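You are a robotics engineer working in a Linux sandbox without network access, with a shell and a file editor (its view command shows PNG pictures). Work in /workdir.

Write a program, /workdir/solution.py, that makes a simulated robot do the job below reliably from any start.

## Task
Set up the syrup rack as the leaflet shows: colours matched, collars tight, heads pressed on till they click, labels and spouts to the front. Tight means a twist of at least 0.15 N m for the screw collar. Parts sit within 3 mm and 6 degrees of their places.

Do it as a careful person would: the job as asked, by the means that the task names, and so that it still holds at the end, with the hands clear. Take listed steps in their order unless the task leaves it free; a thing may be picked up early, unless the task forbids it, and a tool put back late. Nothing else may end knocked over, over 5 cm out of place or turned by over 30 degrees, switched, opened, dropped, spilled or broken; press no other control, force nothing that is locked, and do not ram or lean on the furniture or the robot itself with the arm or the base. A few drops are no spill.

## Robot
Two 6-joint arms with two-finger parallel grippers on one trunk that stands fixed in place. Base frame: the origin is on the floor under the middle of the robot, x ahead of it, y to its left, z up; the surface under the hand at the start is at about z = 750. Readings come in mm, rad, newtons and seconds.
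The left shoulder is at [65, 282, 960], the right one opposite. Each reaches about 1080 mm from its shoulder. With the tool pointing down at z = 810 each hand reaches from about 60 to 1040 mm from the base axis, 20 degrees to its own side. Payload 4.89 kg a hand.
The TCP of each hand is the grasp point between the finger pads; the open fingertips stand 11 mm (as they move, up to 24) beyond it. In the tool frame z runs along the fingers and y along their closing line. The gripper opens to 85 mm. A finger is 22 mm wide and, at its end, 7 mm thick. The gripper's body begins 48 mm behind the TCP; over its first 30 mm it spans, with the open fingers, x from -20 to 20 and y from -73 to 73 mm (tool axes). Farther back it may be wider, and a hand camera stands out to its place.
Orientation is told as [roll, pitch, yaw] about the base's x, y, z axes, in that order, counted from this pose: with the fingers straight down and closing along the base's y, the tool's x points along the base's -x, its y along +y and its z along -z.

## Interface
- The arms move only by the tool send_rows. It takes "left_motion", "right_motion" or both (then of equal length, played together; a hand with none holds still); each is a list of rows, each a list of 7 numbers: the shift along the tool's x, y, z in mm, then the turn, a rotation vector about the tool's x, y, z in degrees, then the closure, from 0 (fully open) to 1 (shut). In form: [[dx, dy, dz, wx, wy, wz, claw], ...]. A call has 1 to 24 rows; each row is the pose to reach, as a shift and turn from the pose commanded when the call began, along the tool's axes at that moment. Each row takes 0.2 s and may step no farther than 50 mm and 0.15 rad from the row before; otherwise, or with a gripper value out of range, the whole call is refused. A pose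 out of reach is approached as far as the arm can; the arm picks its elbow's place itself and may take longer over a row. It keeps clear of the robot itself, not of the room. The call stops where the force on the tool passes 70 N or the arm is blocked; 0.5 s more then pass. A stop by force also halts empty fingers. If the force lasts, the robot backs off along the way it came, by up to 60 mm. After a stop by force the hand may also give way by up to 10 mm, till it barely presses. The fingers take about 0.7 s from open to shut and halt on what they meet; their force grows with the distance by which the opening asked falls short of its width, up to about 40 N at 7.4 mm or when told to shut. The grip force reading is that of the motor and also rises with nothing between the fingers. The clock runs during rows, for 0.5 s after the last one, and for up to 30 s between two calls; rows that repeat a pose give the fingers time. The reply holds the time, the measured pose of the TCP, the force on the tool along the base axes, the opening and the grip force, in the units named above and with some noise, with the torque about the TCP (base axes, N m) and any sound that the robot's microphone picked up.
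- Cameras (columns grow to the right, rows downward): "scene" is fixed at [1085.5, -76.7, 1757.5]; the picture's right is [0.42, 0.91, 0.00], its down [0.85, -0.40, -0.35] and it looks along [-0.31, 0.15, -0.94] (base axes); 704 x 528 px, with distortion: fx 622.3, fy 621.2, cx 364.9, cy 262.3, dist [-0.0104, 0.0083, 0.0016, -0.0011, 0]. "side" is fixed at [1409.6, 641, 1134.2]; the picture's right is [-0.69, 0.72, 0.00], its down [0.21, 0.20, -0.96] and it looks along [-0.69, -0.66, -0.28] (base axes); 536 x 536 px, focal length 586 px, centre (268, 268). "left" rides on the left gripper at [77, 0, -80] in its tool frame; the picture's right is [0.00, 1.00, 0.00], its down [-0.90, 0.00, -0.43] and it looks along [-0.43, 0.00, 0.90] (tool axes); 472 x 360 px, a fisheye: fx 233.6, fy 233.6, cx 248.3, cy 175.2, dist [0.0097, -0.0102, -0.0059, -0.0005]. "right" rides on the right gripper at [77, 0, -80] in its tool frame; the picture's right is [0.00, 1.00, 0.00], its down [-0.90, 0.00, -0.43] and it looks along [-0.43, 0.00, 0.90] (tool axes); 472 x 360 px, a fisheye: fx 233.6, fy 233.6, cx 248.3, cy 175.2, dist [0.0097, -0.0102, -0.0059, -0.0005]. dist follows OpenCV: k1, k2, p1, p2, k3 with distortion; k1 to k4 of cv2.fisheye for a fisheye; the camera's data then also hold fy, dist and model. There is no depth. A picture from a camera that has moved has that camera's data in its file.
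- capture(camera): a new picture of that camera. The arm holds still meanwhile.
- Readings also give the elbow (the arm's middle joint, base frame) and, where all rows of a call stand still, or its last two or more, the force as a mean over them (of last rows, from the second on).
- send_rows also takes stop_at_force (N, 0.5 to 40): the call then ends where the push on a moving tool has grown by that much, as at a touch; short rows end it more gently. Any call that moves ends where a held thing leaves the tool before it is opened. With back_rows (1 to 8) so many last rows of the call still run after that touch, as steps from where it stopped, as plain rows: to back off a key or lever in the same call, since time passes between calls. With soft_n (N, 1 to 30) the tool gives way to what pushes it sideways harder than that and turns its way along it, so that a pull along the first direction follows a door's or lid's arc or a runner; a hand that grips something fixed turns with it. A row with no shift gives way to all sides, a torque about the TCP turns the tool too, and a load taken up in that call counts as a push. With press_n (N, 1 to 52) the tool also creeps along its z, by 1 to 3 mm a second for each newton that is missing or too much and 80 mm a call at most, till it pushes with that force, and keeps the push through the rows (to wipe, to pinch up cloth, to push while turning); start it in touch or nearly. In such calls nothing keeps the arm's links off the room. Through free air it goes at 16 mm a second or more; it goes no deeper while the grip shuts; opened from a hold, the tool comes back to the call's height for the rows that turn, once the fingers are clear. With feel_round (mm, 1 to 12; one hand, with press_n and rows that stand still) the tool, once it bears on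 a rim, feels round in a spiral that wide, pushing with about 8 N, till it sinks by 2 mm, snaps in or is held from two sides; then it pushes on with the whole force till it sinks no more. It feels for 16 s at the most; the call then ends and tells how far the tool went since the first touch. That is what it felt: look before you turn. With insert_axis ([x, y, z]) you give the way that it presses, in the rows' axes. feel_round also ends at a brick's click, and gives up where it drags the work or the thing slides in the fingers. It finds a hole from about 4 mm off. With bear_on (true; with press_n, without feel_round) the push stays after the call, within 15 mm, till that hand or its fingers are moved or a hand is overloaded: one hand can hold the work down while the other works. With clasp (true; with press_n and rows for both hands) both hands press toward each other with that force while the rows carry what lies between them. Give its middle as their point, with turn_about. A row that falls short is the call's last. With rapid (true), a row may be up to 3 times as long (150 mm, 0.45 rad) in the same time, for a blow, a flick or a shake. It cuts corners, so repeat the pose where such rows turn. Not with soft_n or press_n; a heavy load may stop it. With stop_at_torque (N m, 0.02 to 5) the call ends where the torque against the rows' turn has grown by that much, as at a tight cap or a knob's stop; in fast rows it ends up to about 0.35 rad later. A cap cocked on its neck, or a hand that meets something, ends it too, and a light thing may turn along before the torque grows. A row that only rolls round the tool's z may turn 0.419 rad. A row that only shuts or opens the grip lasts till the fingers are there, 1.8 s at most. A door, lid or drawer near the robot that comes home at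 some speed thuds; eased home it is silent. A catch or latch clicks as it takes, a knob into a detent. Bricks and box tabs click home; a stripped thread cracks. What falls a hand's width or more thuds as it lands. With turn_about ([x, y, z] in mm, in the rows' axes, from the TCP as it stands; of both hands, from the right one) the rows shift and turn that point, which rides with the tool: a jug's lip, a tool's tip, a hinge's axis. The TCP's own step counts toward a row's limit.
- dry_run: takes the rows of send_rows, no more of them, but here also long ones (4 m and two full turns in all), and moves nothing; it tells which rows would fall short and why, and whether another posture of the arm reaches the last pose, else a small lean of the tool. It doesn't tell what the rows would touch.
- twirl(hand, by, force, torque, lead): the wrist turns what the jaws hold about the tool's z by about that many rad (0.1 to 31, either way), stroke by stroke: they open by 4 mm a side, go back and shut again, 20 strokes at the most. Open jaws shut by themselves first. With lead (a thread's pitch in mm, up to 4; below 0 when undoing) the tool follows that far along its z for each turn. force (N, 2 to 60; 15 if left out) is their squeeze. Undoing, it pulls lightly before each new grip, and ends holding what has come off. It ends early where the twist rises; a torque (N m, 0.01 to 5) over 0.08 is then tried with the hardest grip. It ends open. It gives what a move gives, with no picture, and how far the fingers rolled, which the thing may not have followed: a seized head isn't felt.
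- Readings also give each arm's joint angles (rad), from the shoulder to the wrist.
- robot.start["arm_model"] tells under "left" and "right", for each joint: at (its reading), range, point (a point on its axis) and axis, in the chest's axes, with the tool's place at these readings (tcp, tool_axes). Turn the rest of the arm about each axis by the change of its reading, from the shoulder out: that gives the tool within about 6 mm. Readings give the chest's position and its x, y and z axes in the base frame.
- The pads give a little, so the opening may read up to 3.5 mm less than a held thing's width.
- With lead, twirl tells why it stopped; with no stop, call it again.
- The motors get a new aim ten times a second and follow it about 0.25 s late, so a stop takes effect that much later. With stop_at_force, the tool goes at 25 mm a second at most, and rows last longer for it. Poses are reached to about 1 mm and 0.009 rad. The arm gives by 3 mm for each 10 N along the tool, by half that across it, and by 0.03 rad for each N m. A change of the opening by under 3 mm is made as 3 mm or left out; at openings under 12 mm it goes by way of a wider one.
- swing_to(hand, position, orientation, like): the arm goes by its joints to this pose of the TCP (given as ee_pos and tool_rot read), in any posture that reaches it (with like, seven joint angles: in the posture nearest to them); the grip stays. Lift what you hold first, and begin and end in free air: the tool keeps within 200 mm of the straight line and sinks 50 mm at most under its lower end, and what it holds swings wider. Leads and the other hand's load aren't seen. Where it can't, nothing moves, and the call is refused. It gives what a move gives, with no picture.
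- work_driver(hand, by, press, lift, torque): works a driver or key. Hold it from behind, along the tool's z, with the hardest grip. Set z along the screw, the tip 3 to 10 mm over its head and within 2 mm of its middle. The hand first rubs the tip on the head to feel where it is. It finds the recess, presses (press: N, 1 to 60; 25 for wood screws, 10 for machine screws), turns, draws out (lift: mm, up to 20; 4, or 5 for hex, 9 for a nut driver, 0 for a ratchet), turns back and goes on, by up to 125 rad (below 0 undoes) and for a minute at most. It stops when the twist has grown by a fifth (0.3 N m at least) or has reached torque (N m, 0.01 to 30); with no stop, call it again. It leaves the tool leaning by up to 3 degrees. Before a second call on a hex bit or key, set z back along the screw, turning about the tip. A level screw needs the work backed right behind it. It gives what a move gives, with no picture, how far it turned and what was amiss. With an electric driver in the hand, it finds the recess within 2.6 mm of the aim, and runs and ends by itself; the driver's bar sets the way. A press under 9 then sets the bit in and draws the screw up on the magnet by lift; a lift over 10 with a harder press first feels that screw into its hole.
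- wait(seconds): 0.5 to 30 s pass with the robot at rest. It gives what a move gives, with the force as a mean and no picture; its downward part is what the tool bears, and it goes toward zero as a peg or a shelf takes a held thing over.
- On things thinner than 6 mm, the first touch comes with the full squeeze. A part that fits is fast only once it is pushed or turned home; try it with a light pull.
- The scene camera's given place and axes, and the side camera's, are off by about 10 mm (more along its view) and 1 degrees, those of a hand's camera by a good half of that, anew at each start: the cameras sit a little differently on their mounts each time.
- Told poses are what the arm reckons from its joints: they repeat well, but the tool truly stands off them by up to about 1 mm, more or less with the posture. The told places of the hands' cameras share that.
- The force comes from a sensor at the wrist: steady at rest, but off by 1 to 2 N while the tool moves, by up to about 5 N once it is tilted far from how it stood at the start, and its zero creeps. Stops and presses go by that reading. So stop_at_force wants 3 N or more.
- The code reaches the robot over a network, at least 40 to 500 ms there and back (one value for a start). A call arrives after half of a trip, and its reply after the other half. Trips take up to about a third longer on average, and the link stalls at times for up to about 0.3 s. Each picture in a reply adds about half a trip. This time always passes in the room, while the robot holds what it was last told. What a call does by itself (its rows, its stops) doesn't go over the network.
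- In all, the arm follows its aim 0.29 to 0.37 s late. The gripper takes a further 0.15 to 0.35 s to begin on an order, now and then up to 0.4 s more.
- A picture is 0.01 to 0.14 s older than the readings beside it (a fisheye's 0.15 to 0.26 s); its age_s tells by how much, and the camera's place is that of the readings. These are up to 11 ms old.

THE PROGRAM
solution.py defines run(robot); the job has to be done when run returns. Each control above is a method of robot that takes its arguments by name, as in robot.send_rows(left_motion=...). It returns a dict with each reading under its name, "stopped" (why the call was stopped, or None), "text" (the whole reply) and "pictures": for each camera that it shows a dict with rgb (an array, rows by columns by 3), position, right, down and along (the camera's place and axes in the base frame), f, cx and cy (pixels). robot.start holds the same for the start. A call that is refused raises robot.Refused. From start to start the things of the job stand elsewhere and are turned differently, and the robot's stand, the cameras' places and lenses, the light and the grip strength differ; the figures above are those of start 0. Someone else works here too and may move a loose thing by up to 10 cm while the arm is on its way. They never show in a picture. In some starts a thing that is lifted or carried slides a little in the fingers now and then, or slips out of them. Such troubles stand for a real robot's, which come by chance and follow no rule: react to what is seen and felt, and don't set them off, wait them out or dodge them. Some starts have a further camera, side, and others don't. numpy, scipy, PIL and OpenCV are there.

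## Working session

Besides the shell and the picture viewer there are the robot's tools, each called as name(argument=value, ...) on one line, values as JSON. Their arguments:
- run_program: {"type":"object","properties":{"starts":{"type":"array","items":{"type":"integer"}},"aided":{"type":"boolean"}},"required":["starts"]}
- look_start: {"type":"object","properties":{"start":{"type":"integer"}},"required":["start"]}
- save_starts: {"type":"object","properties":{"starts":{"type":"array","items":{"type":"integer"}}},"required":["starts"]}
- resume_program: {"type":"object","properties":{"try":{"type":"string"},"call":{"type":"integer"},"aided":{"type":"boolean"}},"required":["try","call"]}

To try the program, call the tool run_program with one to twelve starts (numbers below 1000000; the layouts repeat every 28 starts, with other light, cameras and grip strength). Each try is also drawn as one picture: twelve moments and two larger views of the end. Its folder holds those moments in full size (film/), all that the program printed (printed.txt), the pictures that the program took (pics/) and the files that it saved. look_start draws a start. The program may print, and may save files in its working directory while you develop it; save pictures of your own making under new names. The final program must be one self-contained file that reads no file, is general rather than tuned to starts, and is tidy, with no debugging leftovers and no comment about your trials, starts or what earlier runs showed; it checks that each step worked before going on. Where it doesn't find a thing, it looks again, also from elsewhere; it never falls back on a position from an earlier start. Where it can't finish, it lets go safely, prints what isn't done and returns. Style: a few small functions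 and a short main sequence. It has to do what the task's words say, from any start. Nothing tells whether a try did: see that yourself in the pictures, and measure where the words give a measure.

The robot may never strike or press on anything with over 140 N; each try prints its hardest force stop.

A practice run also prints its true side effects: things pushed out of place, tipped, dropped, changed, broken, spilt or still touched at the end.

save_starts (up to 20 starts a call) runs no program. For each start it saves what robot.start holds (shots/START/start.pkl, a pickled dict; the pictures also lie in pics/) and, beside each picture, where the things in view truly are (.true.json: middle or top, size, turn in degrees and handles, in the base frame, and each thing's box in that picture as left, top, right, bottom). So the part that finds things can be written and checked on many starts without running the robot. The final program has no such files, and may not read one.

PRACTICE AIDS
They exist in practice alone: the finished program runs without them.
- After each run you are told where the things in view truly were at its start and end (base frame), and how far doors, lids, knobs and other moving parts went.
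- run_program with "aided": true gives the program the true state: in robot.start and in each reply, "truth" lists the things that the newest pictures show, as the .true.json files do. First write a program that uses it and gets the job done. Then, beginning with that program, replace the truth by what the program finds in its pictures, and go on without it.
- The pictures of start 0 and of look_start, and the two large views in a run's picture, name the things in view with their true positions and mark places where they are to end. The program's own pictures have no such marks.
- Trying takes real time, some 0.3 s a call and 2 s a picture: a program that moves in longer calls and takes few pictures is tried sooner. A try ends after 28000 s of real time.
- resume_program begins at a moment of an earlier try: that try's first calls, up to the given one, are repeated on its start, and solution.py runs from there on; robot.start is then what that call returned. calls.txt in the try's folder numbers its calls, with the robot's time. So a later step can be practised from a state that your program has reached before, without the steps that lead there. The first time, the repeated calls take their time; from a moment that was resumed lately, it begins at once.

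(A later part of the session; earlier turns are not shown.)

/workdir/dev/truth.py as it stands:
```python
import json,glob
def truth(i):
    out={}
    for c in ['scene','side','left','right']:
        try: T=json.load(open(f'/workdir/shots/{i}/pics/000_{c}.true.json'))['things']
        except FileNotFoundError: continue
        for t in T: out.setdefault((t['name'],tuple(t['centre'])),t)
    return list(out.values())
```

View /workdir/view/scene_6.png

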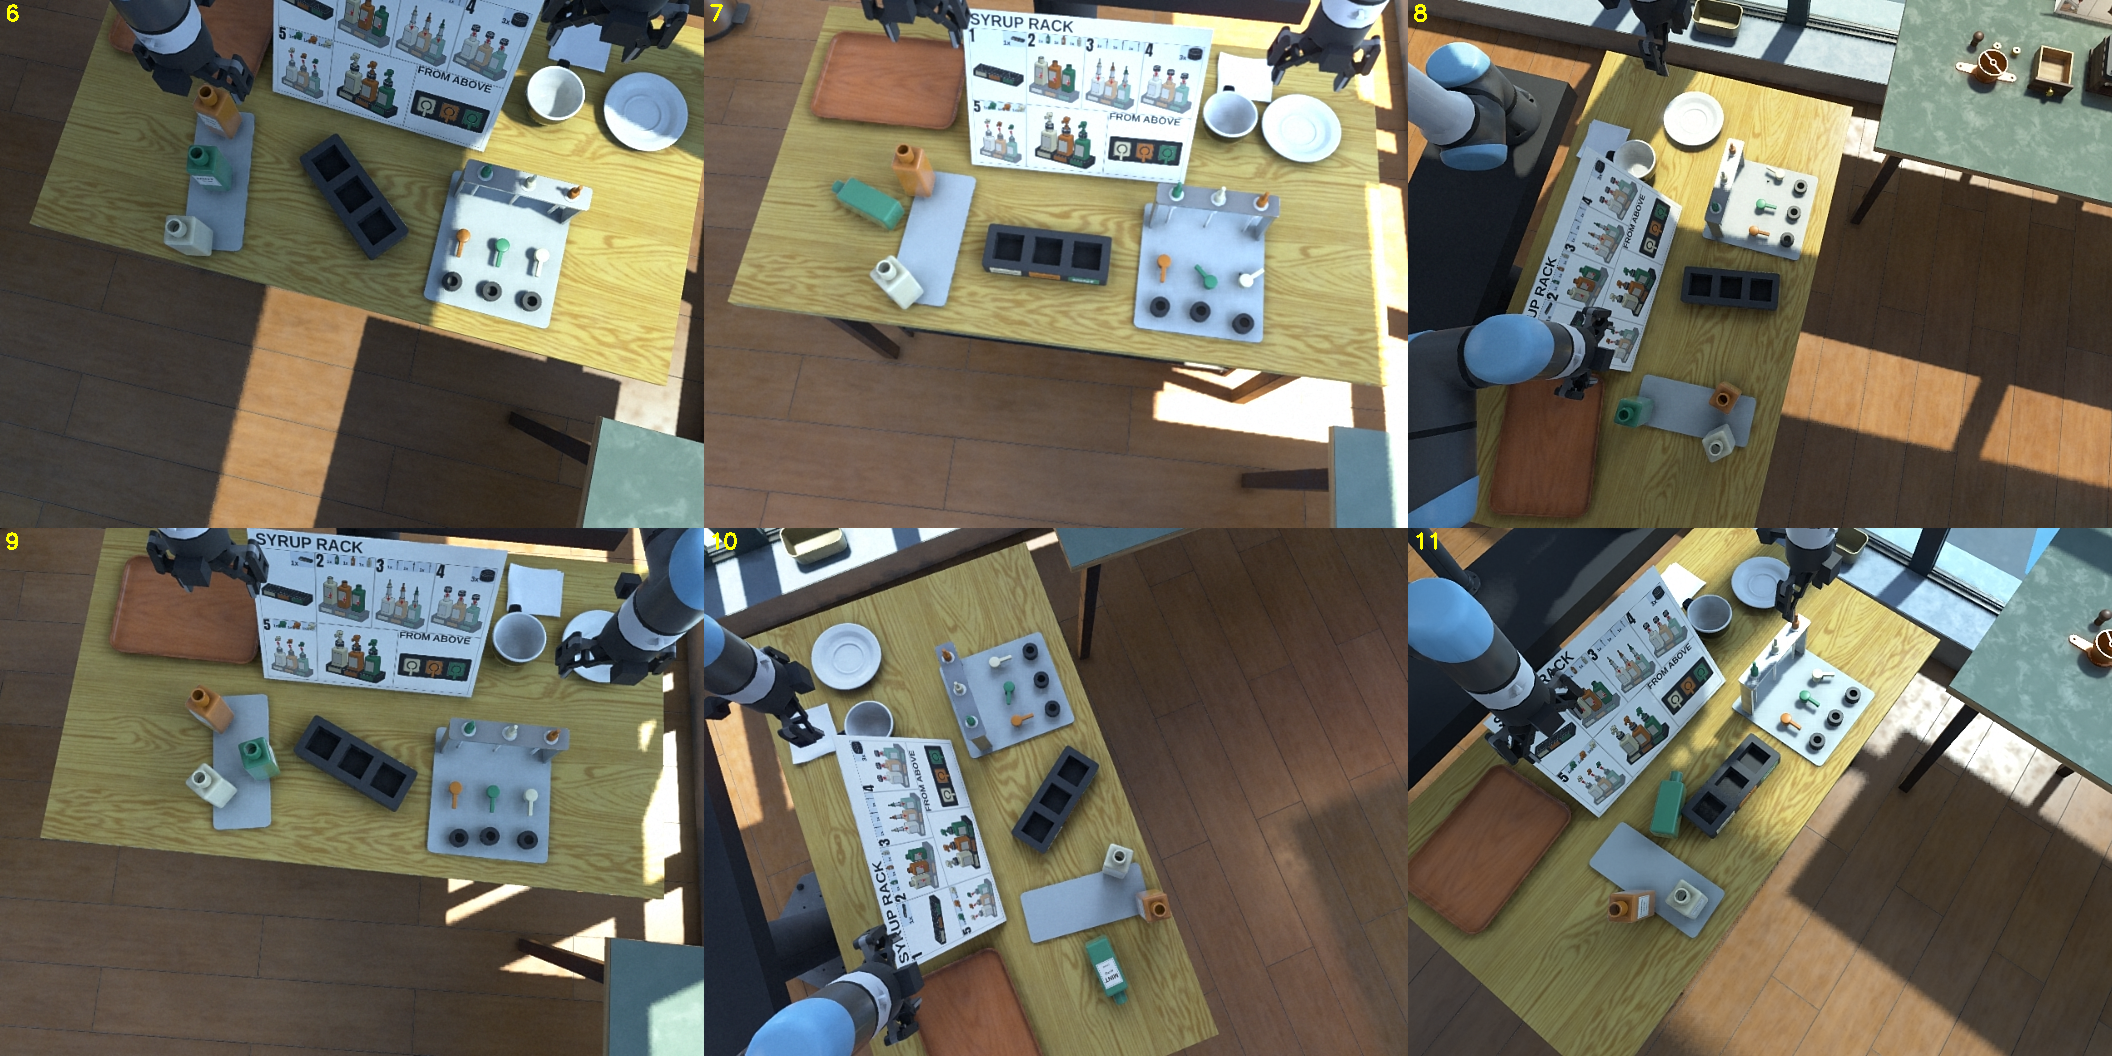

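View /workdir/view/scene_12.png

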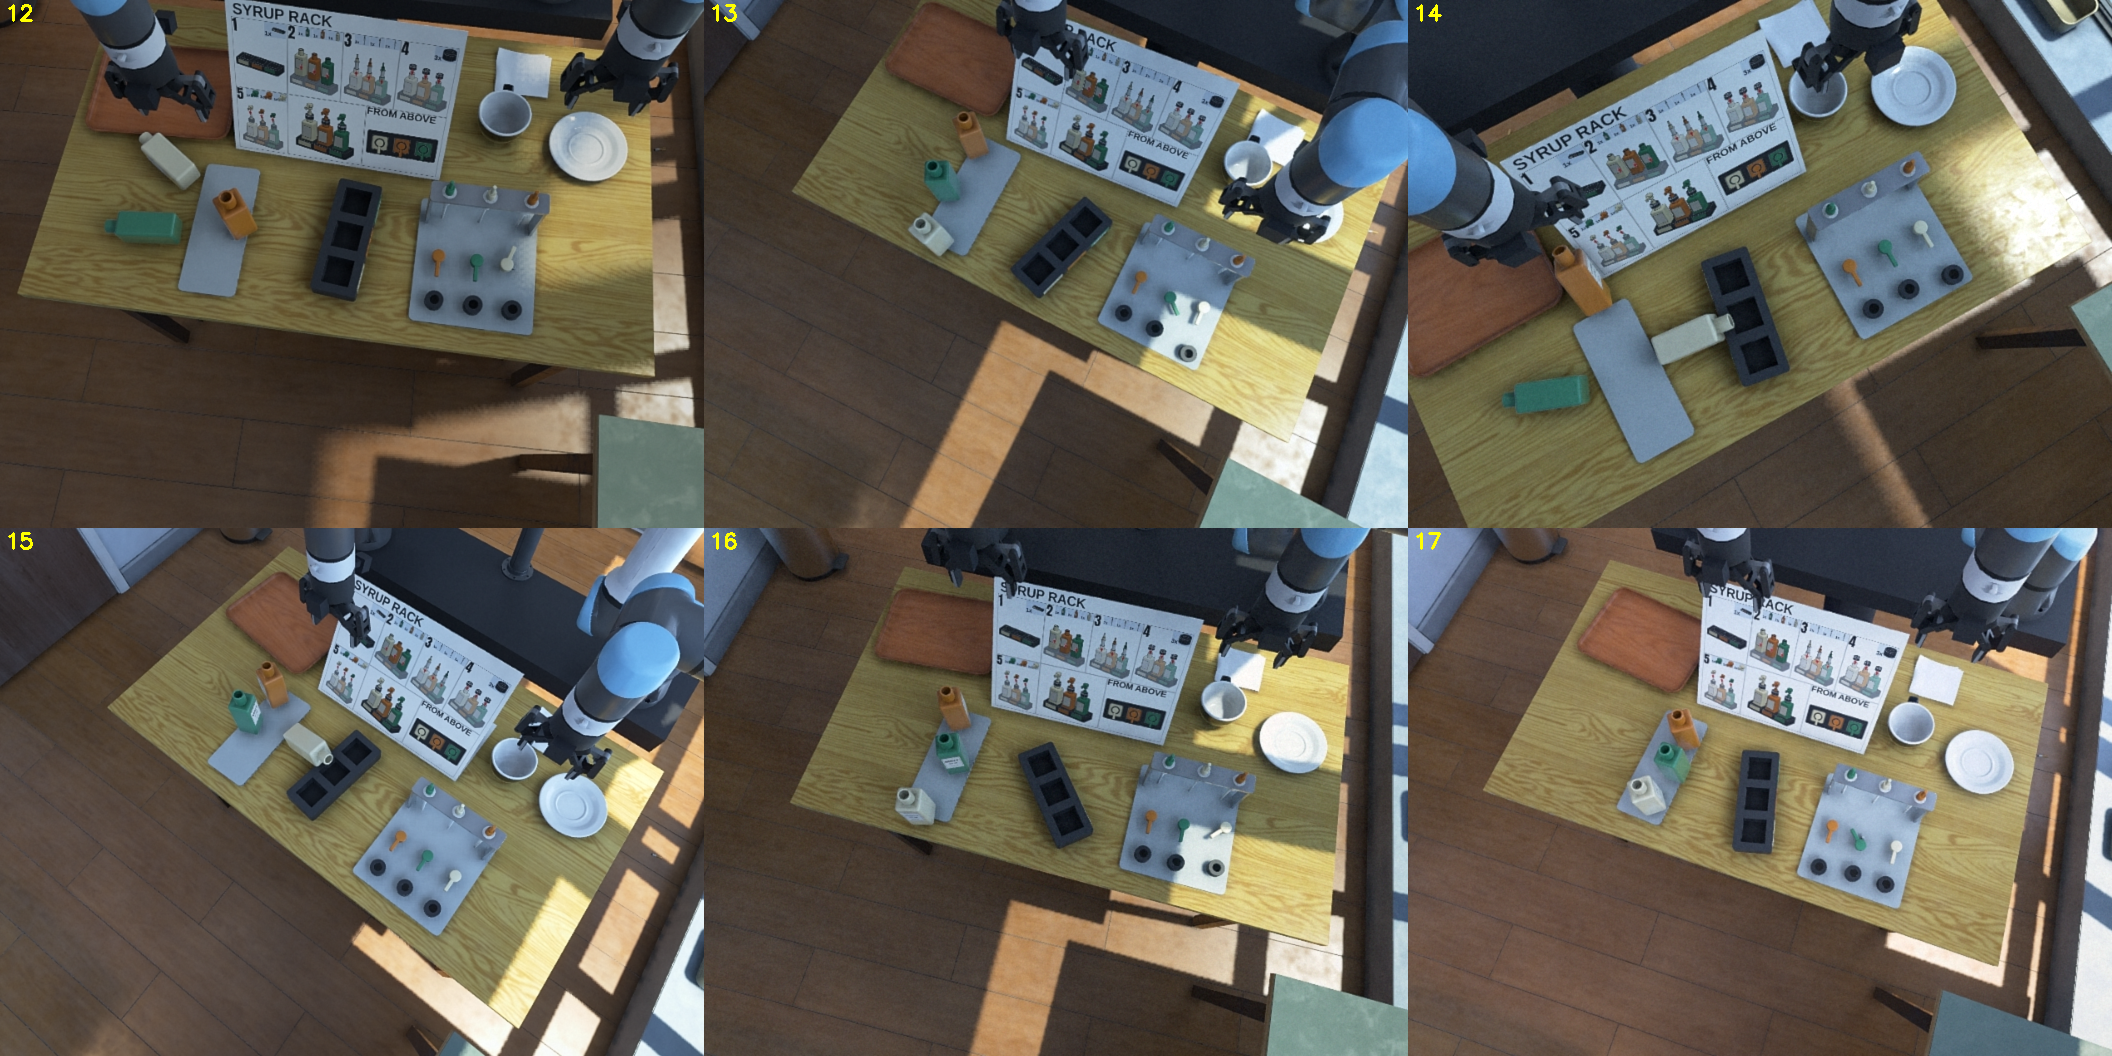

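View /workdir/view/scene_18.png

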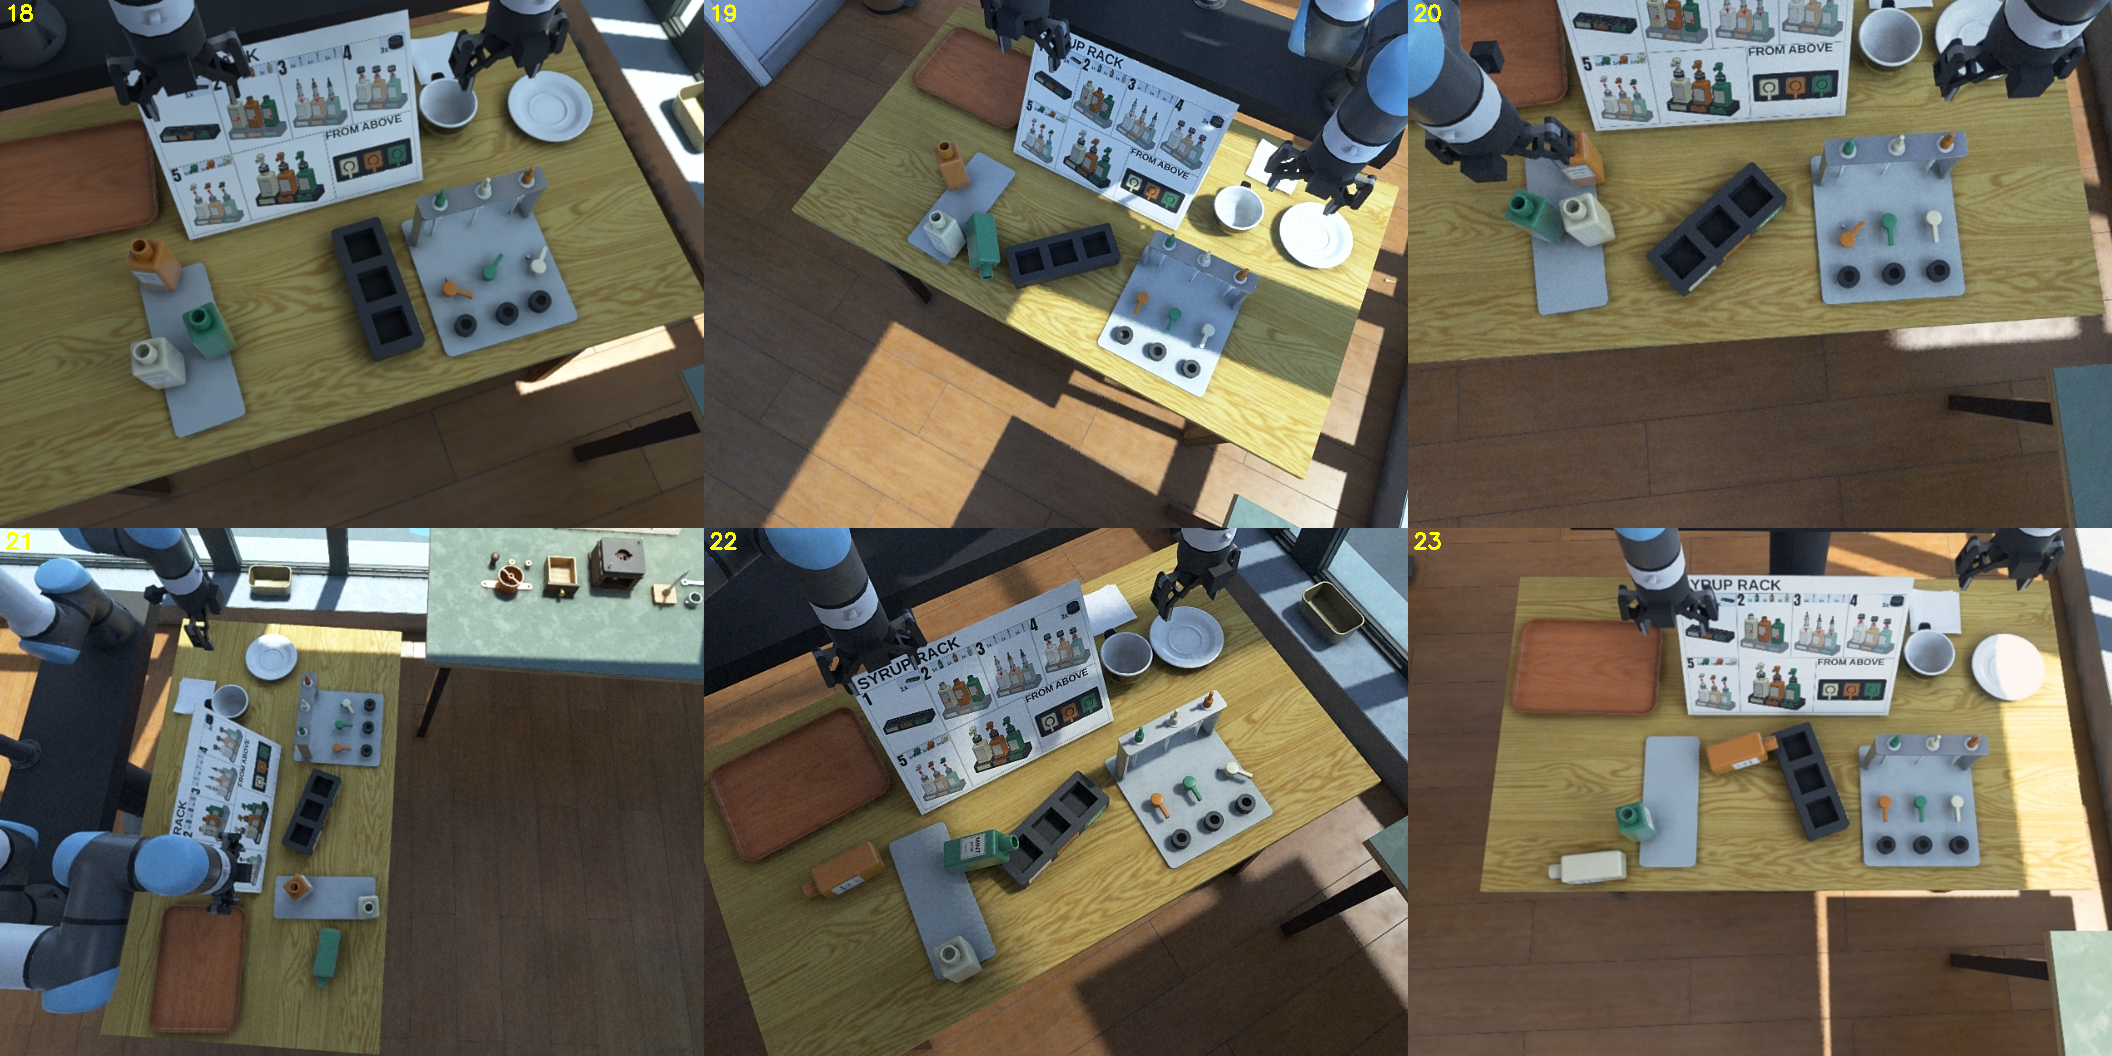

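View /workdir/view/scene_24.png

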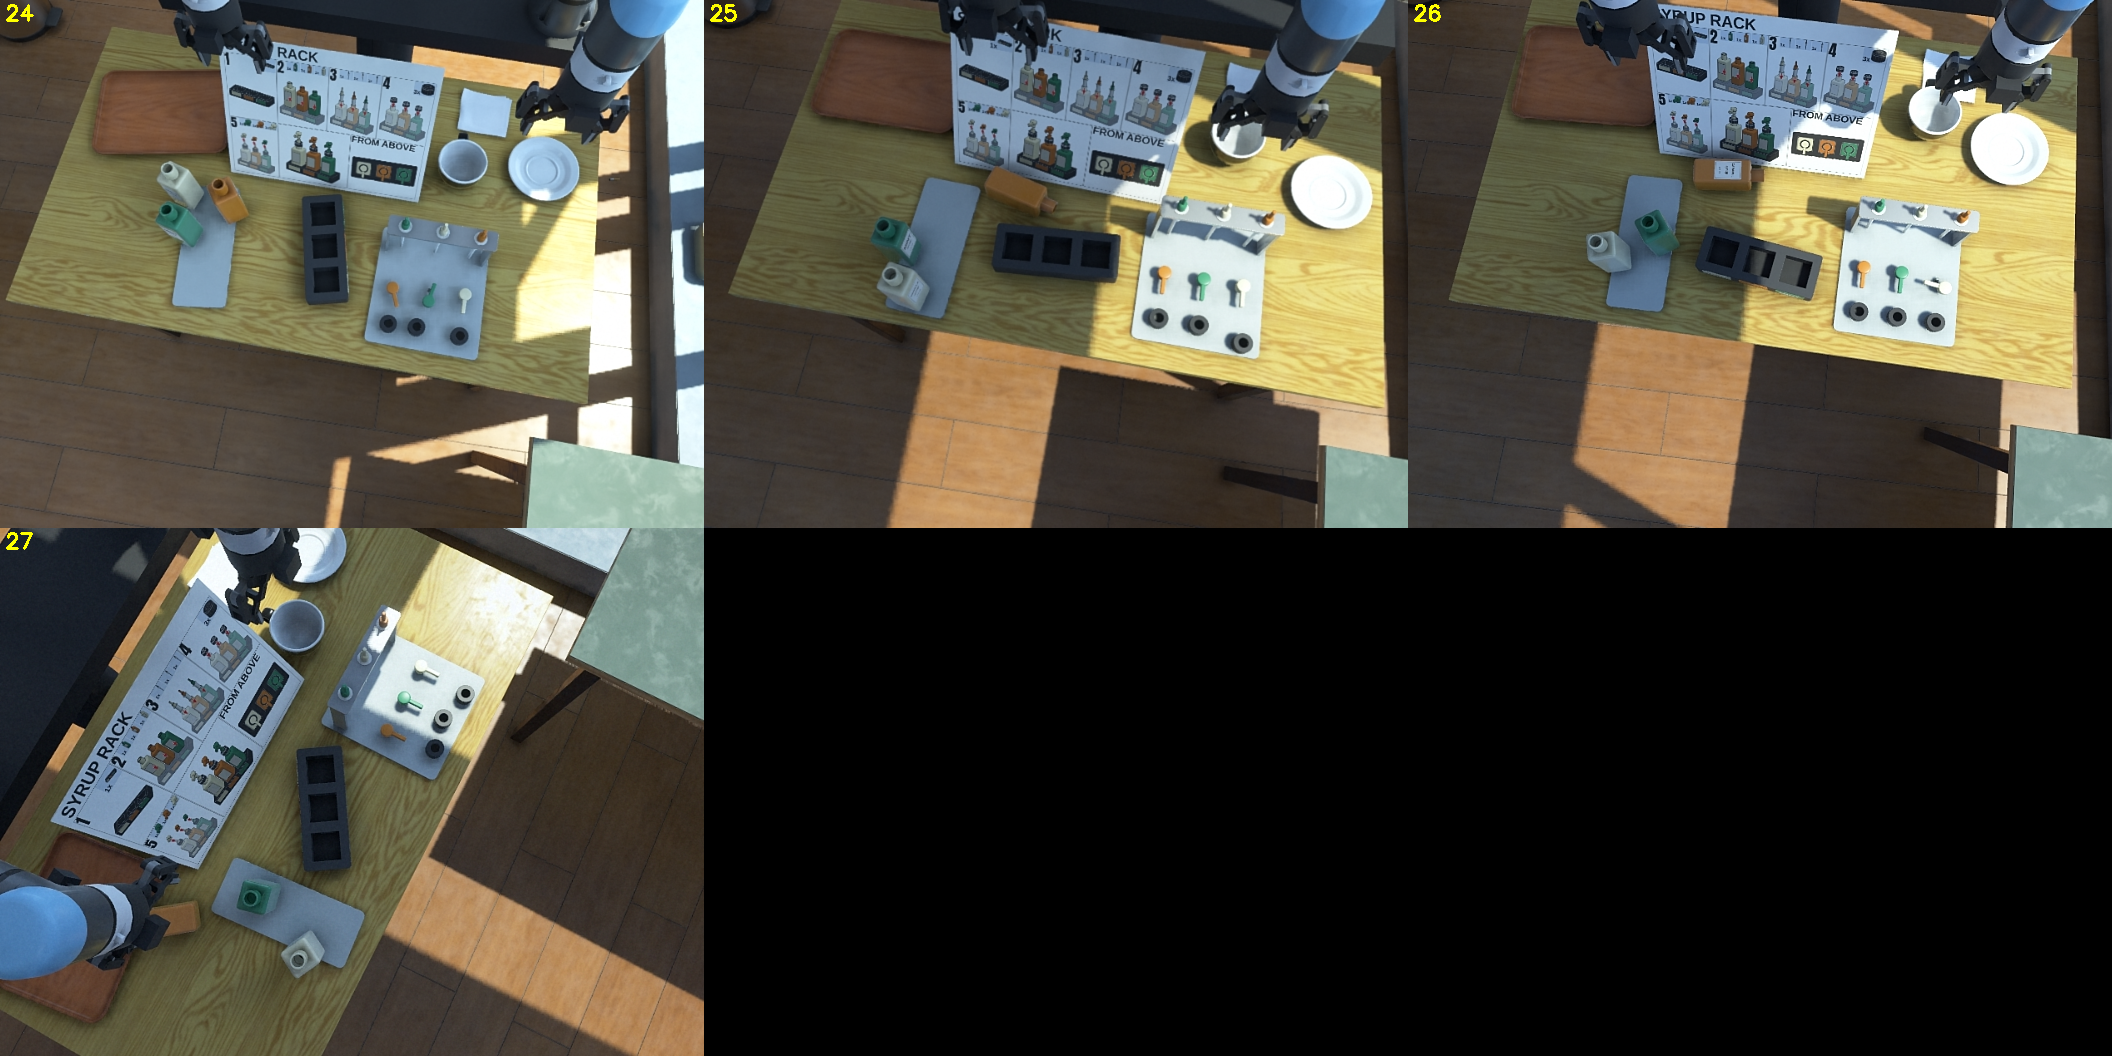

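look_start(start=1)

```text
time_s: 0.0
left_ee_pos: [607.0, 271.3, 1081.2]
left_tool_rot: [0.0, 0.0, 0.0]
left_wrist_force: [0.0, 0.0, 0.0]
left_wrist_torque: [0.0, 0.0, 0.0]
left_gripper_width: 85.1
left_grasp_force: 0.0
left_joint angles: [0.026, 0.148, 0.0, 1.569, 1.717, 1.571, 0.026]
left_elbow: [123.1, 411.1, 1380.1]
right_ee_pos: [572.2, -191.5, 1121.4]
right_tool_rot: [0.0, 0.0, 0.0]
right_wrist_force: [0.0, 0.0, 0.0]
right_wrist_torque: [0.0, 0.0, 0.0]
right_gripper_width: 85.1
right_grasp_force: 0.0
right_joint angles: [0.178, 0.126, 0.0, 1.492, 1.616, 1.571, 0.18]
right_elbow: [111.0, -404.0, 1382.0]
chest position: [-0.1, 0.1, 959.9]
chest axes: [[1.0, -0.0002, 0.0], [0.0002, 1.0, 0.0], [0.0, 0.0, 1.0]]
pictures: runs/003_start1/pics/000_scene.png, runs/003_start1/pics/000_right.png, runs/003_start1/pics/000_left.png, runs/003_start1/pics/000_side.png
```

```bash
cd /workdir; python3 - <<'E'
import sys,pickle; sys.path.insert(0,'dev')
from truth import *
import numpy as np
for i in range(28):
    T=truth(i); s=pickle.load(open(f'shots/{i}/start.pkl','rb'))
    f=lambda n:' '.join('%d,%d,%d/%d%s'%(*t['centre'],t['yaw'],' TILT%d'%t['tilt'] if t['tilt'] else '') for t in T if t['name']==n)
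    print(i,'P',f('cream pump'),'H',f('orange pump head'),f('green pump head'),f('cream pump head'),'C',f('screw collar'),'|',s['left_ee_pos'],s['right_ee_pos'],s['left_tool_rot'][2],s['right_tool_rot'][2],s['chest position'])
for i in range(0,28,3):
    s=pickle.load(open(f'shots/{i}/start.pkl','rb'))
    for c in ['scene','side','left']:
        p=s['pictures'][c]; print(i,c,p['rgb'].shape,p['position'],p['along'],p['f'],p['cx'],p['cy'],p.get('dist'),p.get('model'))
print([t for t in truth(4) if 'narrow' in t['name']])
E
```

```text
0 P 745,260,840/90 H 844,188,768/90 844,260,768/90 844,332,768/90 C 915,188,766/90 915,260,766/90 915,332,766/90 | [659.2, 309.2, 1071.9] [577.0, -234.0, 1059.5] -0.002 0.0 [-0.1, 0.0, 960.0]
1 P 645,260,840/90 H 756,185,768/7 744,260,768/90 744,332,768/90 C 815,188,766/90 815,260,766/90 806,320,766/-72 | [607.0, 271.3, 1081.2] [572.2, -191.5, 1121.4] 0.0 0.0 [-0.1, 0.1, 959.9]
2 P 645,360,840/90 H 744,288,768/90 741,366,768/-147 744,432,768/90 C 815,288,766/90 815,360,766/90 815,432,766/90 | [492.0, 422.7, 1086.4] [558.9, -37.9, 1089.6] 0.0 -0.001 [0.1, 0.1, 959.9]
3 P 695,160,840/90 H 794,88,768/90 804,179,768/175 794,232,768/90 C 865,88,766/90 865,160,766/90 865,232,766/90 | [503.5, 246.8, 1101.6] [611.9, -308.9, 1129.5] 0.0 0.0 [0.1, 0.1, 960.1]
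4 P 645,160,840/90 H 741,108,768/-115 744,160,768/90 744,232,768/90 C 815,88,766/90 815,160,766/90 820,243,766/-149 | [616.6, 284.9, 1105.4] [679.4, -353.2, 1059.8] 0.0 0.0 [0.1, 0.1, 960.0]
5 P 645,210,840/90 H 744,138,768/90 718,221,768/52 744,282,768/90 C 815,138,766/90 832,209,766/12 815,282,766/90 | [609.1, 263.8, 1110.3] [509.7, -233.1, 1119.4] 0.0 0.0 [-0.0, -0.1, 959.9]
6 P 645,160,840/90 H 744,88,768/90 744,160,768/90 744,232,768/90 C 815,88,766/90 815,160,766/90 815,232,766/90 | [540.6, 147.4, 1125.0] [672.8, -334.9, 1028.9] -0.002 0.0 [-0.0, 0.0, 960.0]
7 P 695,360,840/90 H 794,288,768/90 799,364,768/-46 790,447,768/-140 C 865,288,766/90 865,360,766/90 877,437,766/35 | [559.0, 454.6, 1041.9] [590.0, -124.8, 1091.3] 0.0 0.0 [-0.1, 0.1, 960.0]
8 P 645,360,840/90 H 744,288,768/90 744,360,768/90 744,454,768/-107 C 815,288,766/90 815,360,766/90 815,432,766/90 | [529.0, 488.3, 1124.4] [556.4, -67.1, 1053.7] 0.0 0.0 [-0.1, -0.1, 960.1]
9 P 645,310,840/90 H 744,238,768/90 744,310,768/90 744,382,768/90 C 824,252,766/-18 815,310,766/90 815,382,766/90 | [587.5, 395.9, 1033.6] [538.0, -157.3, 1095.3] 0.0 -0.002 [0.2, -0.0, 960.1]
10 P 745,360,840/90 H 844,288,768/90 836,354,768/-22 844,432,768/90 C 915,288,766/90 915,360,766/90 915,432,766/90 | [523.0, 343.1, 1075.2] [553.1, -95.6, 1119.5] 0.0 0.0 [0.0, 0.1, 959.9]
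11 P 645,260,840/90 H 744,188,768/90 744,260,768/90 732,331,768/128 C 815,188,766/90 815,260,766/90 815,332,766/90 | [680.4, 292.8, 1029.9] [533.6, -171.2, 1062.8] 0.0 0.0 [-0.1, -0.2, 960.1]
12 P 645,310,840/90 H 744,238,768/90 744,310,768/90 718,370,768/-108 C 815,238,766/90 815,310,766/90 815,382,766/90 | [562.7, 435.5, 1070.7] [643.0, -206.1, 1050.1] 0.0 0.0 [-0.0, -0.0, 960.1]
13 P 645,260,840/90 H 744,188,768/90 751,271,768/138 744,332,768/90 C 815,188,766/90 815,260,766/90 831,342,766/133 | [636.9, 297.7, 1046.4] [547.1, -122.5, 1073.5] -0.002 0.0 [-0.0, -0.1, 959.8]
14 P 645,310,840/90 H 744,238,768/90 744,310,768/90 744,382,768/90 C 815,238,766/90 815,310,766/90 830,391,766/108 | [543.3, 305.8, 1126.5] [547.0, -122.7, 1128.1] -0.002 0.0 [0.2, 0.1, 960.0]
15 P 645,260,840/90 H 744,188,768/90 744,260,768/90 744,332,768/90 C 815,188,766/90 815,260,766/90 815,332,766/90 | [536.0, 331.6, 1045.0] [546.1, -126.3, 1048.1] 0.0 -0.002 [-0.2, 0.2, 960.0]
16 P 645,260,840/90 H 744,188,768/90 744,260,768/90 724,339,768/46 C 815,188,766/90 815,260,766/90 805,344,766/10 | [493.9, 265.3, 1067.9] [522.7, -202.5, 1129.5] 0.0 -0.002 [-0.1, 0.0, 960.2]
17 P 695,210,840/90 H 794,138,768/90 792,198,768/-46 794,282,768/90 C 875,136,766/127 865,210,766/90 865,282,766/90 | [517.0, 216.5, 1113.4] [537.7, -155.9, 1114.5] 0.0 -0.002 [-0.1, 0.1, 959.9]
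18 P 645,260,840/90 H 759,193,768/145 735,266,768/-142 746,345,768/-130 C 815,188,766/90 815,260,766/90 811,319,766/-33 | [569.2, 275.5, 1061.3] [547.9, -117.8, 1126.0] -0.001 0.0 [-0.2, 0.0, 960.0]
19 P 645,260,840/90 H 744,188,768/90 744,260,768/90 744,332,768/90 C 815,188,766/90 815,260,766/90 815,332,766/90 | [550.3, 343.5, 1049.6] [537.7, -159.5, 1094.4] 0.0 -0.002 [-0.1, 0.0, 960.0]
20 P 645,210,840/90 H 747,150,768/-137 744,210,768/90 744,282,768/90 C 815,138,766/90 815,210,766/90 815,282,766/90 | [651.4, 276.4, 1076.2] [690.7, -276.1, 1035.5] 0.0 0.0 [-0.1, 0.1, 960.0]
21 P 695,160,840/90 H 794,88,768/90 794,160,768/90 804,217,768/36 C 865,88,766/90 865,160,766/90 865,232,766/90 | [509.0, 235.4, 1099.8] [635.5, -292.5, 1089.8] 0.0 0.0 [0.0, -0.1, 960.0]
22 P 745,360,840/90 H 844,288,768/90 844,360,768/90 856,455,768/127 C 915,288,766/90 915,360,766/90 915,432,766/90 | [626.9, 439.8, 1026.4] [557.8, -54.2, 1088.1] 0.0 -0.002 [0.1, 0.0, 960.0]
23 P 745,210,840/90 H 844,138,768/90 844,210,768/90 844,282,768/90 C 915,138,766/90 915,210,766/90 915,282,766/90 | [540.1, 266.5, 1079.3] [605.2, -245.5, 1050.1] 0.0 0.0 [-0.1, 0.1, 960.1]
24 P 695,210,840/90 H 805,140,768/111 793,214,768/-101 794,282,768/90 C 865,138,766/90 862,195,766/171 865,282,766/90 | [583.8, 339.2, 1098.0] [525.4, -195.5, 1064.4] 0.0 0.0 [0.1, -0.1, 960.1]
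25 P 645,210,840/90 H 744,138,768/90 744,210,768/90 744,282,768/90 C 815,138,766/90 815,210,766/90 834,290,766/129 | [579.5, 211.9, 1020.4] [531.1, -179.0, 1067.8] 0.0 0.0 [0.0, -0.0, 960.1]
26 P 695,260,840/90 H 794,188,768/90 794,260,768/90 796,329,768/-10 C 865,188,766/90 865,260,766/90 865,332,766/90 | [558.8, 295.5, 1034.5] [598.8, -188.7, 1099.9] 0.002 0.0 [0.1, -0.0, 959.9]
27 P 645,260,840/90 H 744,188,768/90 744,260,768/90 744,332,768/90 C 827,200,766/77 815,260,766/90 831,323,766/-67 | [512.0, 228.5, 1054.9] [585.5, -241.9, 1035.3] 0.0 -0.002 [-0.0, -0.2, 960.0]
0 scene (528, 704, 3) [1085.5  -76.7 1757.5] [-0.3129  0.1466 -0.9384] 622.3 364.9 262.3 [-0.0104  0.0083  0.0016 -0.0011  0.    ] radial
0 side (536, 536, 3) [1409.6  641.  1134.2] [-0.6906 -0.6648 -0.2848] 585.9 268.0 268.0 None None
0 left (360, 472, 3) [ 581.9  310.  1151.1] [ 4.302e-01 -8.000e-04 -9.028e-01] 233.6 248.3 175.2 [ 0.0097 -0.0102 -0.0059 -0.0005] fisheye
3 scene (528, 704, 3) [ 9.7870e+02 -1.0000e+00  2.2439e+03] [-0.1286 -0.0068 -0.9917] 708.9 364.9 262.3 [-0.0104  0.0083  0.0016 -0.0011  0.    ] radial
3 side (536, 536, 3) [1124.8  709.4 1230.8] [-0.4409 -0.8077 -0.3915] 468.8 268.0 268.0 None None
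3 left (360, 472, 3) [ 425.3  247.2 1180.6] [ 4.298e-01 -3.000e-04 -9.030e-01] 233.6 248.3 175.2 [ 0.0097 -0.0102 -0.0059 -0.0005] fisheye
6 scene (528, 704, 3) [ 965.   -11.9 1759.8] [-0.1707 -0.0455 -0.9843] 551.6 364.9 262.3 [-0.0104  0.0083  0.0016 -0.0011  0.    ] radial
6 side (536, 536, 3) [1059.9 -856.3 1108.5] [-0.358   0.9033 -0.2362] 541.6 268.0 268.0 None None
6 left (360, 472, 3) [ 465.   147.6 1203.9] [ 4.311e-01 -2.000e-04 -9.023e-01] 233.6 248.3 175.2 [ 0.0097 -0.0102 -0.0059 -0.0005] fisheye
9 scene (528, 704, 3) [ 939.4   93.4 1778.9] [-0.182  -0.0197 -0.9831] 536.4 364.9 262.3 [-0.0104  0.0083  0.0016 -0.0011  0.    ] radial
9 side (536, 536, 3) [1557.6 -764.1 1345. ] [-0.64    0.6945 -0.3288] 697.6 268.0 268.0 None None
9 left (360, 472, 3) [ 509.5  396.3 1112.8] [ 0.4304  0.001  -0.9026] 233.6 248.3 175.2 [ 0.0097 -0.0102 -0.0059 -0.0005] fisheye
12 scene (528, 704, 3) [1093.6  161.2 1823. ] [-0.2965 -0.04   -0.9542] 592.9 364.9 262.3 [-0.0104  0.0083  0.0016 -0.0011  0.    ] radial
12 side (536, 536, 3) [1101.8 -835.7 1172. ] [-0.3588  0.8783 -0.316 ] 586.0 268.0 268.0 None None
12 left (360, 472, 3) [ 484.9  436.1 1149.5] [ 4.322e-01 -1.000e-04 -9.018e-01] 233.6 248.3 175.2 [ 0.0097 -0.0102 -0.0059 -0.0005] fisheye
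15 scene (528, 704, 3) [ 991.   274.6 1745. ] [-0.2843 -0.2193 -0.9333] 455.5 364.9 262.3 [-0.0104  0.0083  0.0016 -0.0011  0.    ] radial
15 side (536, 536, 3) [1226.2  731.1 1159.5] [-0.6046 -0.7317 -0.3147] 583.1 268.0 268.0 None None
15 left (360, 472, 3) [ 459.2  330.9 1124.1] [ 4.302e-01 -1.000e-04 -9.028e-01] 233.6 248.3 175.2 [ 0.0097 -0.0102 -0.0059 -0.0005] fisheye
18 scene (528, 704, 3) [1030.8  -61.  1742. ] [-0.3563  0.1126 -0.9276] 636.7 364.9 262.3 [-0.0104  0.0083  0.0016 -0.0011  0.    ] radial
18 side (536, 536, 3) [ 979.7 -714.9 1262. ] [-0.2744  0.8639 -0.4224] 538.1 268.0 268.0 None None
18 left (360, 472, 3) [ 491.9  276.4 1140.5] [ 4.310e-01 -4.000e-04 -9.024e-01] 233.6 248.3 175.2 [ 0.0097 -0.0102 -0.0059 -0.0005] fisheye
21 scene (528, 704, 3) [ 879.1 -296.  1883.8] [-0.0146  0.2391 -0.9709] 414.9 364.9 262.3 [-0.0104  0.0083  0.0016 -0.0011  0.    ] radial
21 side (536, 536, 3) [ 1569.3 -1098.7  1407.7] [-0.5373  0.7518 -0.3822] 736.3 268.0 268.0 None None
21 left (360, 472, 3) [ 430.9  235.9 1178.8] [ 0.4306 -0.0016 -0.9026] 233.6 248.3 175.2 [ 0.0097 -0.0102 -0.0059 -0.0005] fisheye
24 scene (528, 704, 3) [1055.   119.8 1792.2] [-0.2924 -0.051  -0.9549] 514.8 364.9 262.3 [-0.0104  0.0083  0.0016 -0.0011  0.    ] radial
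24 side (536, 536, 3) [1081.8 -832.7 1140.3] [-0.3291  0.913  -0.241 ] 555.8 268.0 268.0 None None
24 left (360, 472, 3) [ 507.7  338.5 1177. ] [ 4.317e-01 -6.000e-04 -9.020e-01] 233.6 248.3 175.2 [ 0.0097 -0.0102 -0.0059 -0.0005] fisheye
27 scene (528, 704, 3) [ 831.9  -62.2 1802. ] [-0.064   0.1165 -0.9911] 545.0 364.9 262.3 [-0.0104  0.0083  0.0016 -0.0011  0.    ] radial
27 side (536, 536, 3) [1169.7 -751.7 1099.2] [-0.4988  0.843  -0.2013] 474.3 268.0 268.0 None None
27 left (360, 472, 3) [ 435.9  229.2 1134. ] [ 0.431   0.0021 -0.9024] 233.6 248.3 175.2 [ 0.0097 -0.0102 -0.0059 -0.0005] fisheye
[{'name': 'narrow draining board', 'centre': [687.0, -313.0, 753.0], 'size': [110.0, 270.0, 6.0], 'yaw': 90.0, 'tilt': 0, 'foot_top_z': [750.0, 756.0], 'box': [226, 123, 344, 242]}]
```

View /workdir/runs/003_start1/pics/000_scene.png

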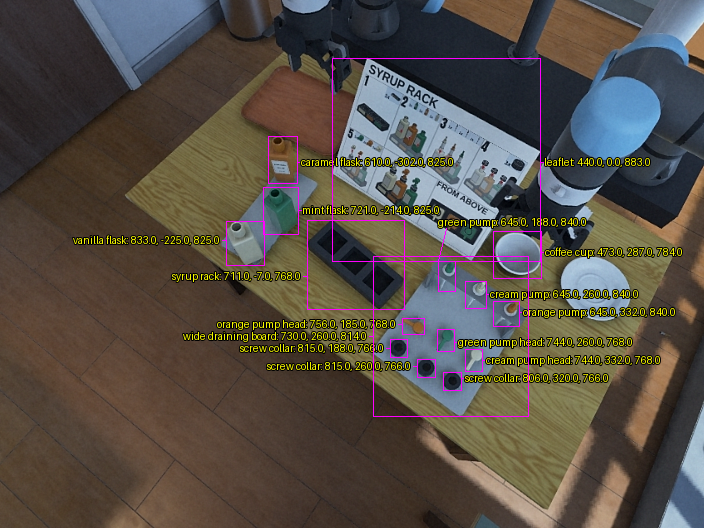

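```bash
cd /workdir; cat > dev/base.py <<'E'
import numpy as np, cv2, pickle
from scipy.spatial.transform import Rotation as Rot
DOWN=np.diag([-1.,1.,-1.])
def rot(v): return Rot.from_rotvec(v).as_matrix()
def rz(a): return rot([0,0,a])
def toolR(rpy): return Rot.from_euler('xyz',rpy).as_matrix()@DOWN
def rpy(R): return Rot.from_matrix(R@DOWN).as_euler('xyz')
class Arm:
    def __init__(s,robot,side):
        s.r=robot; s.side=side; s.last=robot.start
        s.p=np.array(s.last[side+'_ee_pos']); s.R=toolR(s.last[side+'_tool_rot']); s.claw=0
    def meas(s): return np.array(s.last[s.side+'_ee_pos']),toolR(s.last[s.side+'_tool_rot'])
    def go(s,p=None,R=None,claw=None,step=45,turn=.14,hold=0,**kw):
        p=s.p if p is None else np.array(p,float); R=s.R if R is None else R
        c=s.claw if claw is None else claw
        while True:
            d=s.R.T@(p-s.p); w=Rot.from_matrix(s.R.T@R).as_rotvec()
            n=max(1,int(np.ceil(np.linalg.norm(d)/step)),int(np.ceil(np.linalg.norm(w)/turn)))
            m=min(n,24-hold)
            rows=[[*(d*k/n),*np.degrees(w*k/n),c] for k in range(1,m+1)]
            rows+=[rows[-1]]*hold
            s.last=s.r.send_rows(**{s.side+'_motion':[[float(x) for x in r] for r in rows]},**kw)
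            s.claw=c
            if s.last['stopped']:
                s.p,s.R=s.meas(); return s.last
            s.p=s.p+s.R@d*m/n; s.R=s.R@rot(w*m/n)
            if m==n: return s.last
E
cat dev/base.py > solution.py; cat >> solution.py <<'E'
def run(robot):
    print([a for a in dir(robot) if not a.startswith('_')])
    T=robot.start['truth']; print(type(T)); print(T)
    L=Arm(robot,'left'); R=Arm(robot,'right')
    r=L.go([700,260,1050]); print(r.keys(), r['pictures'].keys()); print(r['text'])
    r=robot.capture(camera='left'); print(r.keys(), r['pictures'].keys()); print(r['text'])
    L.go([760,260,960]); robot.capture(camera='left')
    L.go([815,260,860]); robot.capture(camera='left')
    L.go([815,260,1000]); L.go([645,260,1000]); L.go([645,260,950]); robot.capture(camera='left')
    L.go([645,300,1100])
    R.go([720,-220,1050]); robot.capture(camera='right')
    R.go([721,-214,950]); robot.capture(camera='right')
    R.go([721,-214,1050]); R.go([760,-10,1000]); robot.capture(camera='right')
    R.go([760,-10,880]); robot.capture(camera='right')
    R.go([760,-10,1050]);
    print(robot.dry_run(right_motion=[[0,0,0,0,0,90,0],[0,0,0,0,0,179,0],[0,0,0,0,90,0,0],[0,0,0,0,-90,0,0],[-500,0,0,0,0,0,0]]))
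    print(robot.wait(seconds=1)['text'])
E
```

```text
(no output)
```

run_program(starts=[1], aided=true)

```text
start 1: the program ran to its end; ended at 24 s after 23 calls; force stops 0; side effects: none; picture: runs/004_start1/film.png
truly, at the start (base frame, mm): syrup rack middle [711.0, -7.0, 768.0], turned -96.0 degrees; vanilla flask middle [833.0, -225.0, 825.0], turned 63.0 degrees; cream pump middle [645.0, 260.0, 840.0], turned 90.0 degrees; caramel flask middle [610.0, -302.0, 825.0], turned 121.0 degrees; orange pump middle [645.0, 332.0, 840.0], turned 90.0 degrees; mint flask middle [721.0, -214.0, 825.0], turned -95.0 degrees; green pump middle [645.0, 188.0, 840.0], turned 90.0 degrees; screw collar middle [815.0, 188.0, 766.0], turned 90.0 degrees; cream pump head middle [744.0, 332.0, 768.0], turned 90.0 degrees; screw collar middle [815.0, 260.0, 766.0], turned 90.0 degrees; orange pump head middle [756.0, 185.0, 768.0], turned 7.0 degrees; screw collar middle [806.0, 320.0, 766.0], turned -72.0 degrees; green pump head middle [744.0, 260.0, 768.0], turned 90.0 degrees; coffee cup middle [473.0, 287.0, 784.0], turned -175.0 degrees; wide draining board middle [730.0, 260.0, 814.0], turned 90.0 degrees; leaflet middle [440.0, 0.0, 883.0], turned 90.0 degrees
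truly, at the end (base frame, mm): syrup rack middle [711.0, -7.0, 768.0], turned -96.0 degrees; vanilla flask middle [833.0, -225.0, 825.0], turned 63.0 degrees; cream pump middle [645.0, 260.0, 840.0], turned 90.0 degrees; caramel flask middle [610.0, -302.0, 825.0], turned 121.0 degrees; orange pump middle [645.0, 332.0, 840.0], turned 90.0 degrees; mint flask middle [721.0, -214.0, 825.0], turned -95.0 degrees; green pump middle [645.0, 188.0, 840.0], turned 90.0 degrees; screw collar middle [815.0, 188.0, 766.0], turned 90.0 degrees; cream pump head middle [744.0, 332.0, 768.0], turned 90.0 degrees; screw collar middle [815.0, 260.0, 766.0], turned 90.0 degrees; orange pump head middle [756.0, 185.0, 768.0], turned 7.0 degrees; screw collar middle [806.0, 320.0, 766.0], turned -72.0 degrees; green pump head middle [744.0, 260.0, 768.0], turned 90.0 degrees; wide draining board middle [730.0, 260.0, 814.0], turned 90.0 degrees; coffee cup middle [473.0, 287.0, 784.0], turned -175.0 degrees; leaflet middle [440.0, 0.0, 883.0], turned 90.0 degrees
me': 'orange pump', 'centre': [645.0, 332.0, 840.0], 'size': [26.0, 26.0, 160.0], 'yaw': 90.0, 'tilt': 0, 'foot_top_z': [760.0, 920.0]}, {'name': 'mint flask', 'centre': [721.0, -214.0, 825.0], 'size': [50.0, 50.0, 138.0], 'yaw': -95.0, 'tilt': 0, 'foot_top_z': [756.0, 894.0]}, {'name': 'green pump', 'centre': [645.0, 188.0, 840.0], 'size': [26.0, 26.0, 160.0], 'yaw': 90.0, 'tilt': 0, 'foot_top_z': [760.0, 920.0]}, {'name': 'screw collar', 'centre': [815.0, 188.0, 766.0], 'size': [35.0, 35.0, 20.0], 'yaw': 90.0, 'tilt': 0, 'foot_top_z': [756.0, 776.0]}, {'name': 'cream pump head', 'centre': [744.0, 332.0, 768.0], 'size': [25.0, 53.0, 25.0], 'yaw': 90.0, 'tilt': 0, 'foot_top_z': [756.0, 781.0]}, {'name': 'screw collar', 'centre':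 [815.0, 260.0, 766.0], 'size': [35.0, 35.0, 20.0], 'yaw': 90.0, 'tilt': 0, 'foot_top_z': [756.0, 776.0]}, {'name': 'orange pump head', 'centre': [756.0, 185.0, 768.0], 'size': [25.0, 53.0, 25.0], 'yaw': 7.0, 'tilt': 0, 'foot_top_z': [756.0, 781.0]}, {'name': 'screw collar', 'centre': [806.0, 320.0, 766.0], 'size': [35.0, 35.0, 20.0], 'yaw': -72.0, 'tilt': 0, 'foot_top_z': [756.0, 776.0]}, {'name': 'green pump head', 'centre': [744.0, 260.0, 768.0], 'size': [25.0, 53.0, 25.0], 'yaw': 90.0, 'tilt': 0, 'foot_top_z': [756.0, 781.0]}, {'name': 'wide draining board', 'centre': [730.0, 260.0, 814.0], 'size': [230.0, 250.0, 128.0], 'yaw': 90.0, 'tilt': 0, 'foot_top_z': [750.0, 878.0]}, {'name': 'coffee cup', 'centre': [473.0, 287.0, 784.0], 'size': [133.0, 104.0, 69.0], 'yaw': -175.0, 'tilt': 0, 'foot_top_z': [750.0, 819.0]}, {'name': 'leaflet', 'centre': [440.0, 0.0, 883.0], 'size': [420.0, 193.0, 265.0], 'yaw': 90.0, 'tilt': 0, 'foot_top_z': [750.0, 1015.0]}], 'pictures': {}}
time_s: 23.6
left_ee_pos: [644.9, 300.4, 1099.9]
left_tool_rot: [0.0, 0.0, 0.0]
left_wrist_force: [0.2, -0.7, 0.5]
left_mean force: [0.24, -0.58, 0.18]
left_wrist_torque: [0.1, 0.02, 0.0]
left_gripper_width: 85.1
left_grasp_force: 0.1
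left_joint angles: [-0.024, 0.216, 0.0, 1.44, 1.656, 1.571, -0.024]
left_elbow: [150.8, 415.1, 1374.9]
right_ee_pos: [760.3, -9.8, 1049.9]
right_tool_rot: [0.0, 0.0, 0.0]
right_wrist_force: [-0.2, 0.0, -0.2]
right_mean force: [-0.03, 0.01, -0.34]
right_wrist_torque: [0.01, -0.03, -0.01]
right_gripper_width: 85.1
right_grasp_force: 0.0
right_joint angles: [0.363, 0.819, 0.0, 0.644, 1.464, 1.571, 0.365]
right_elbow: [348.0, -303.0, 1250.0]
chest position: [-0.1, 0.1, 959.9]
chest axes: [[1.0, 0.0, 0.0], [0.0, 1.0, 0.0], [0.0, 0.0, 1.0]]
```

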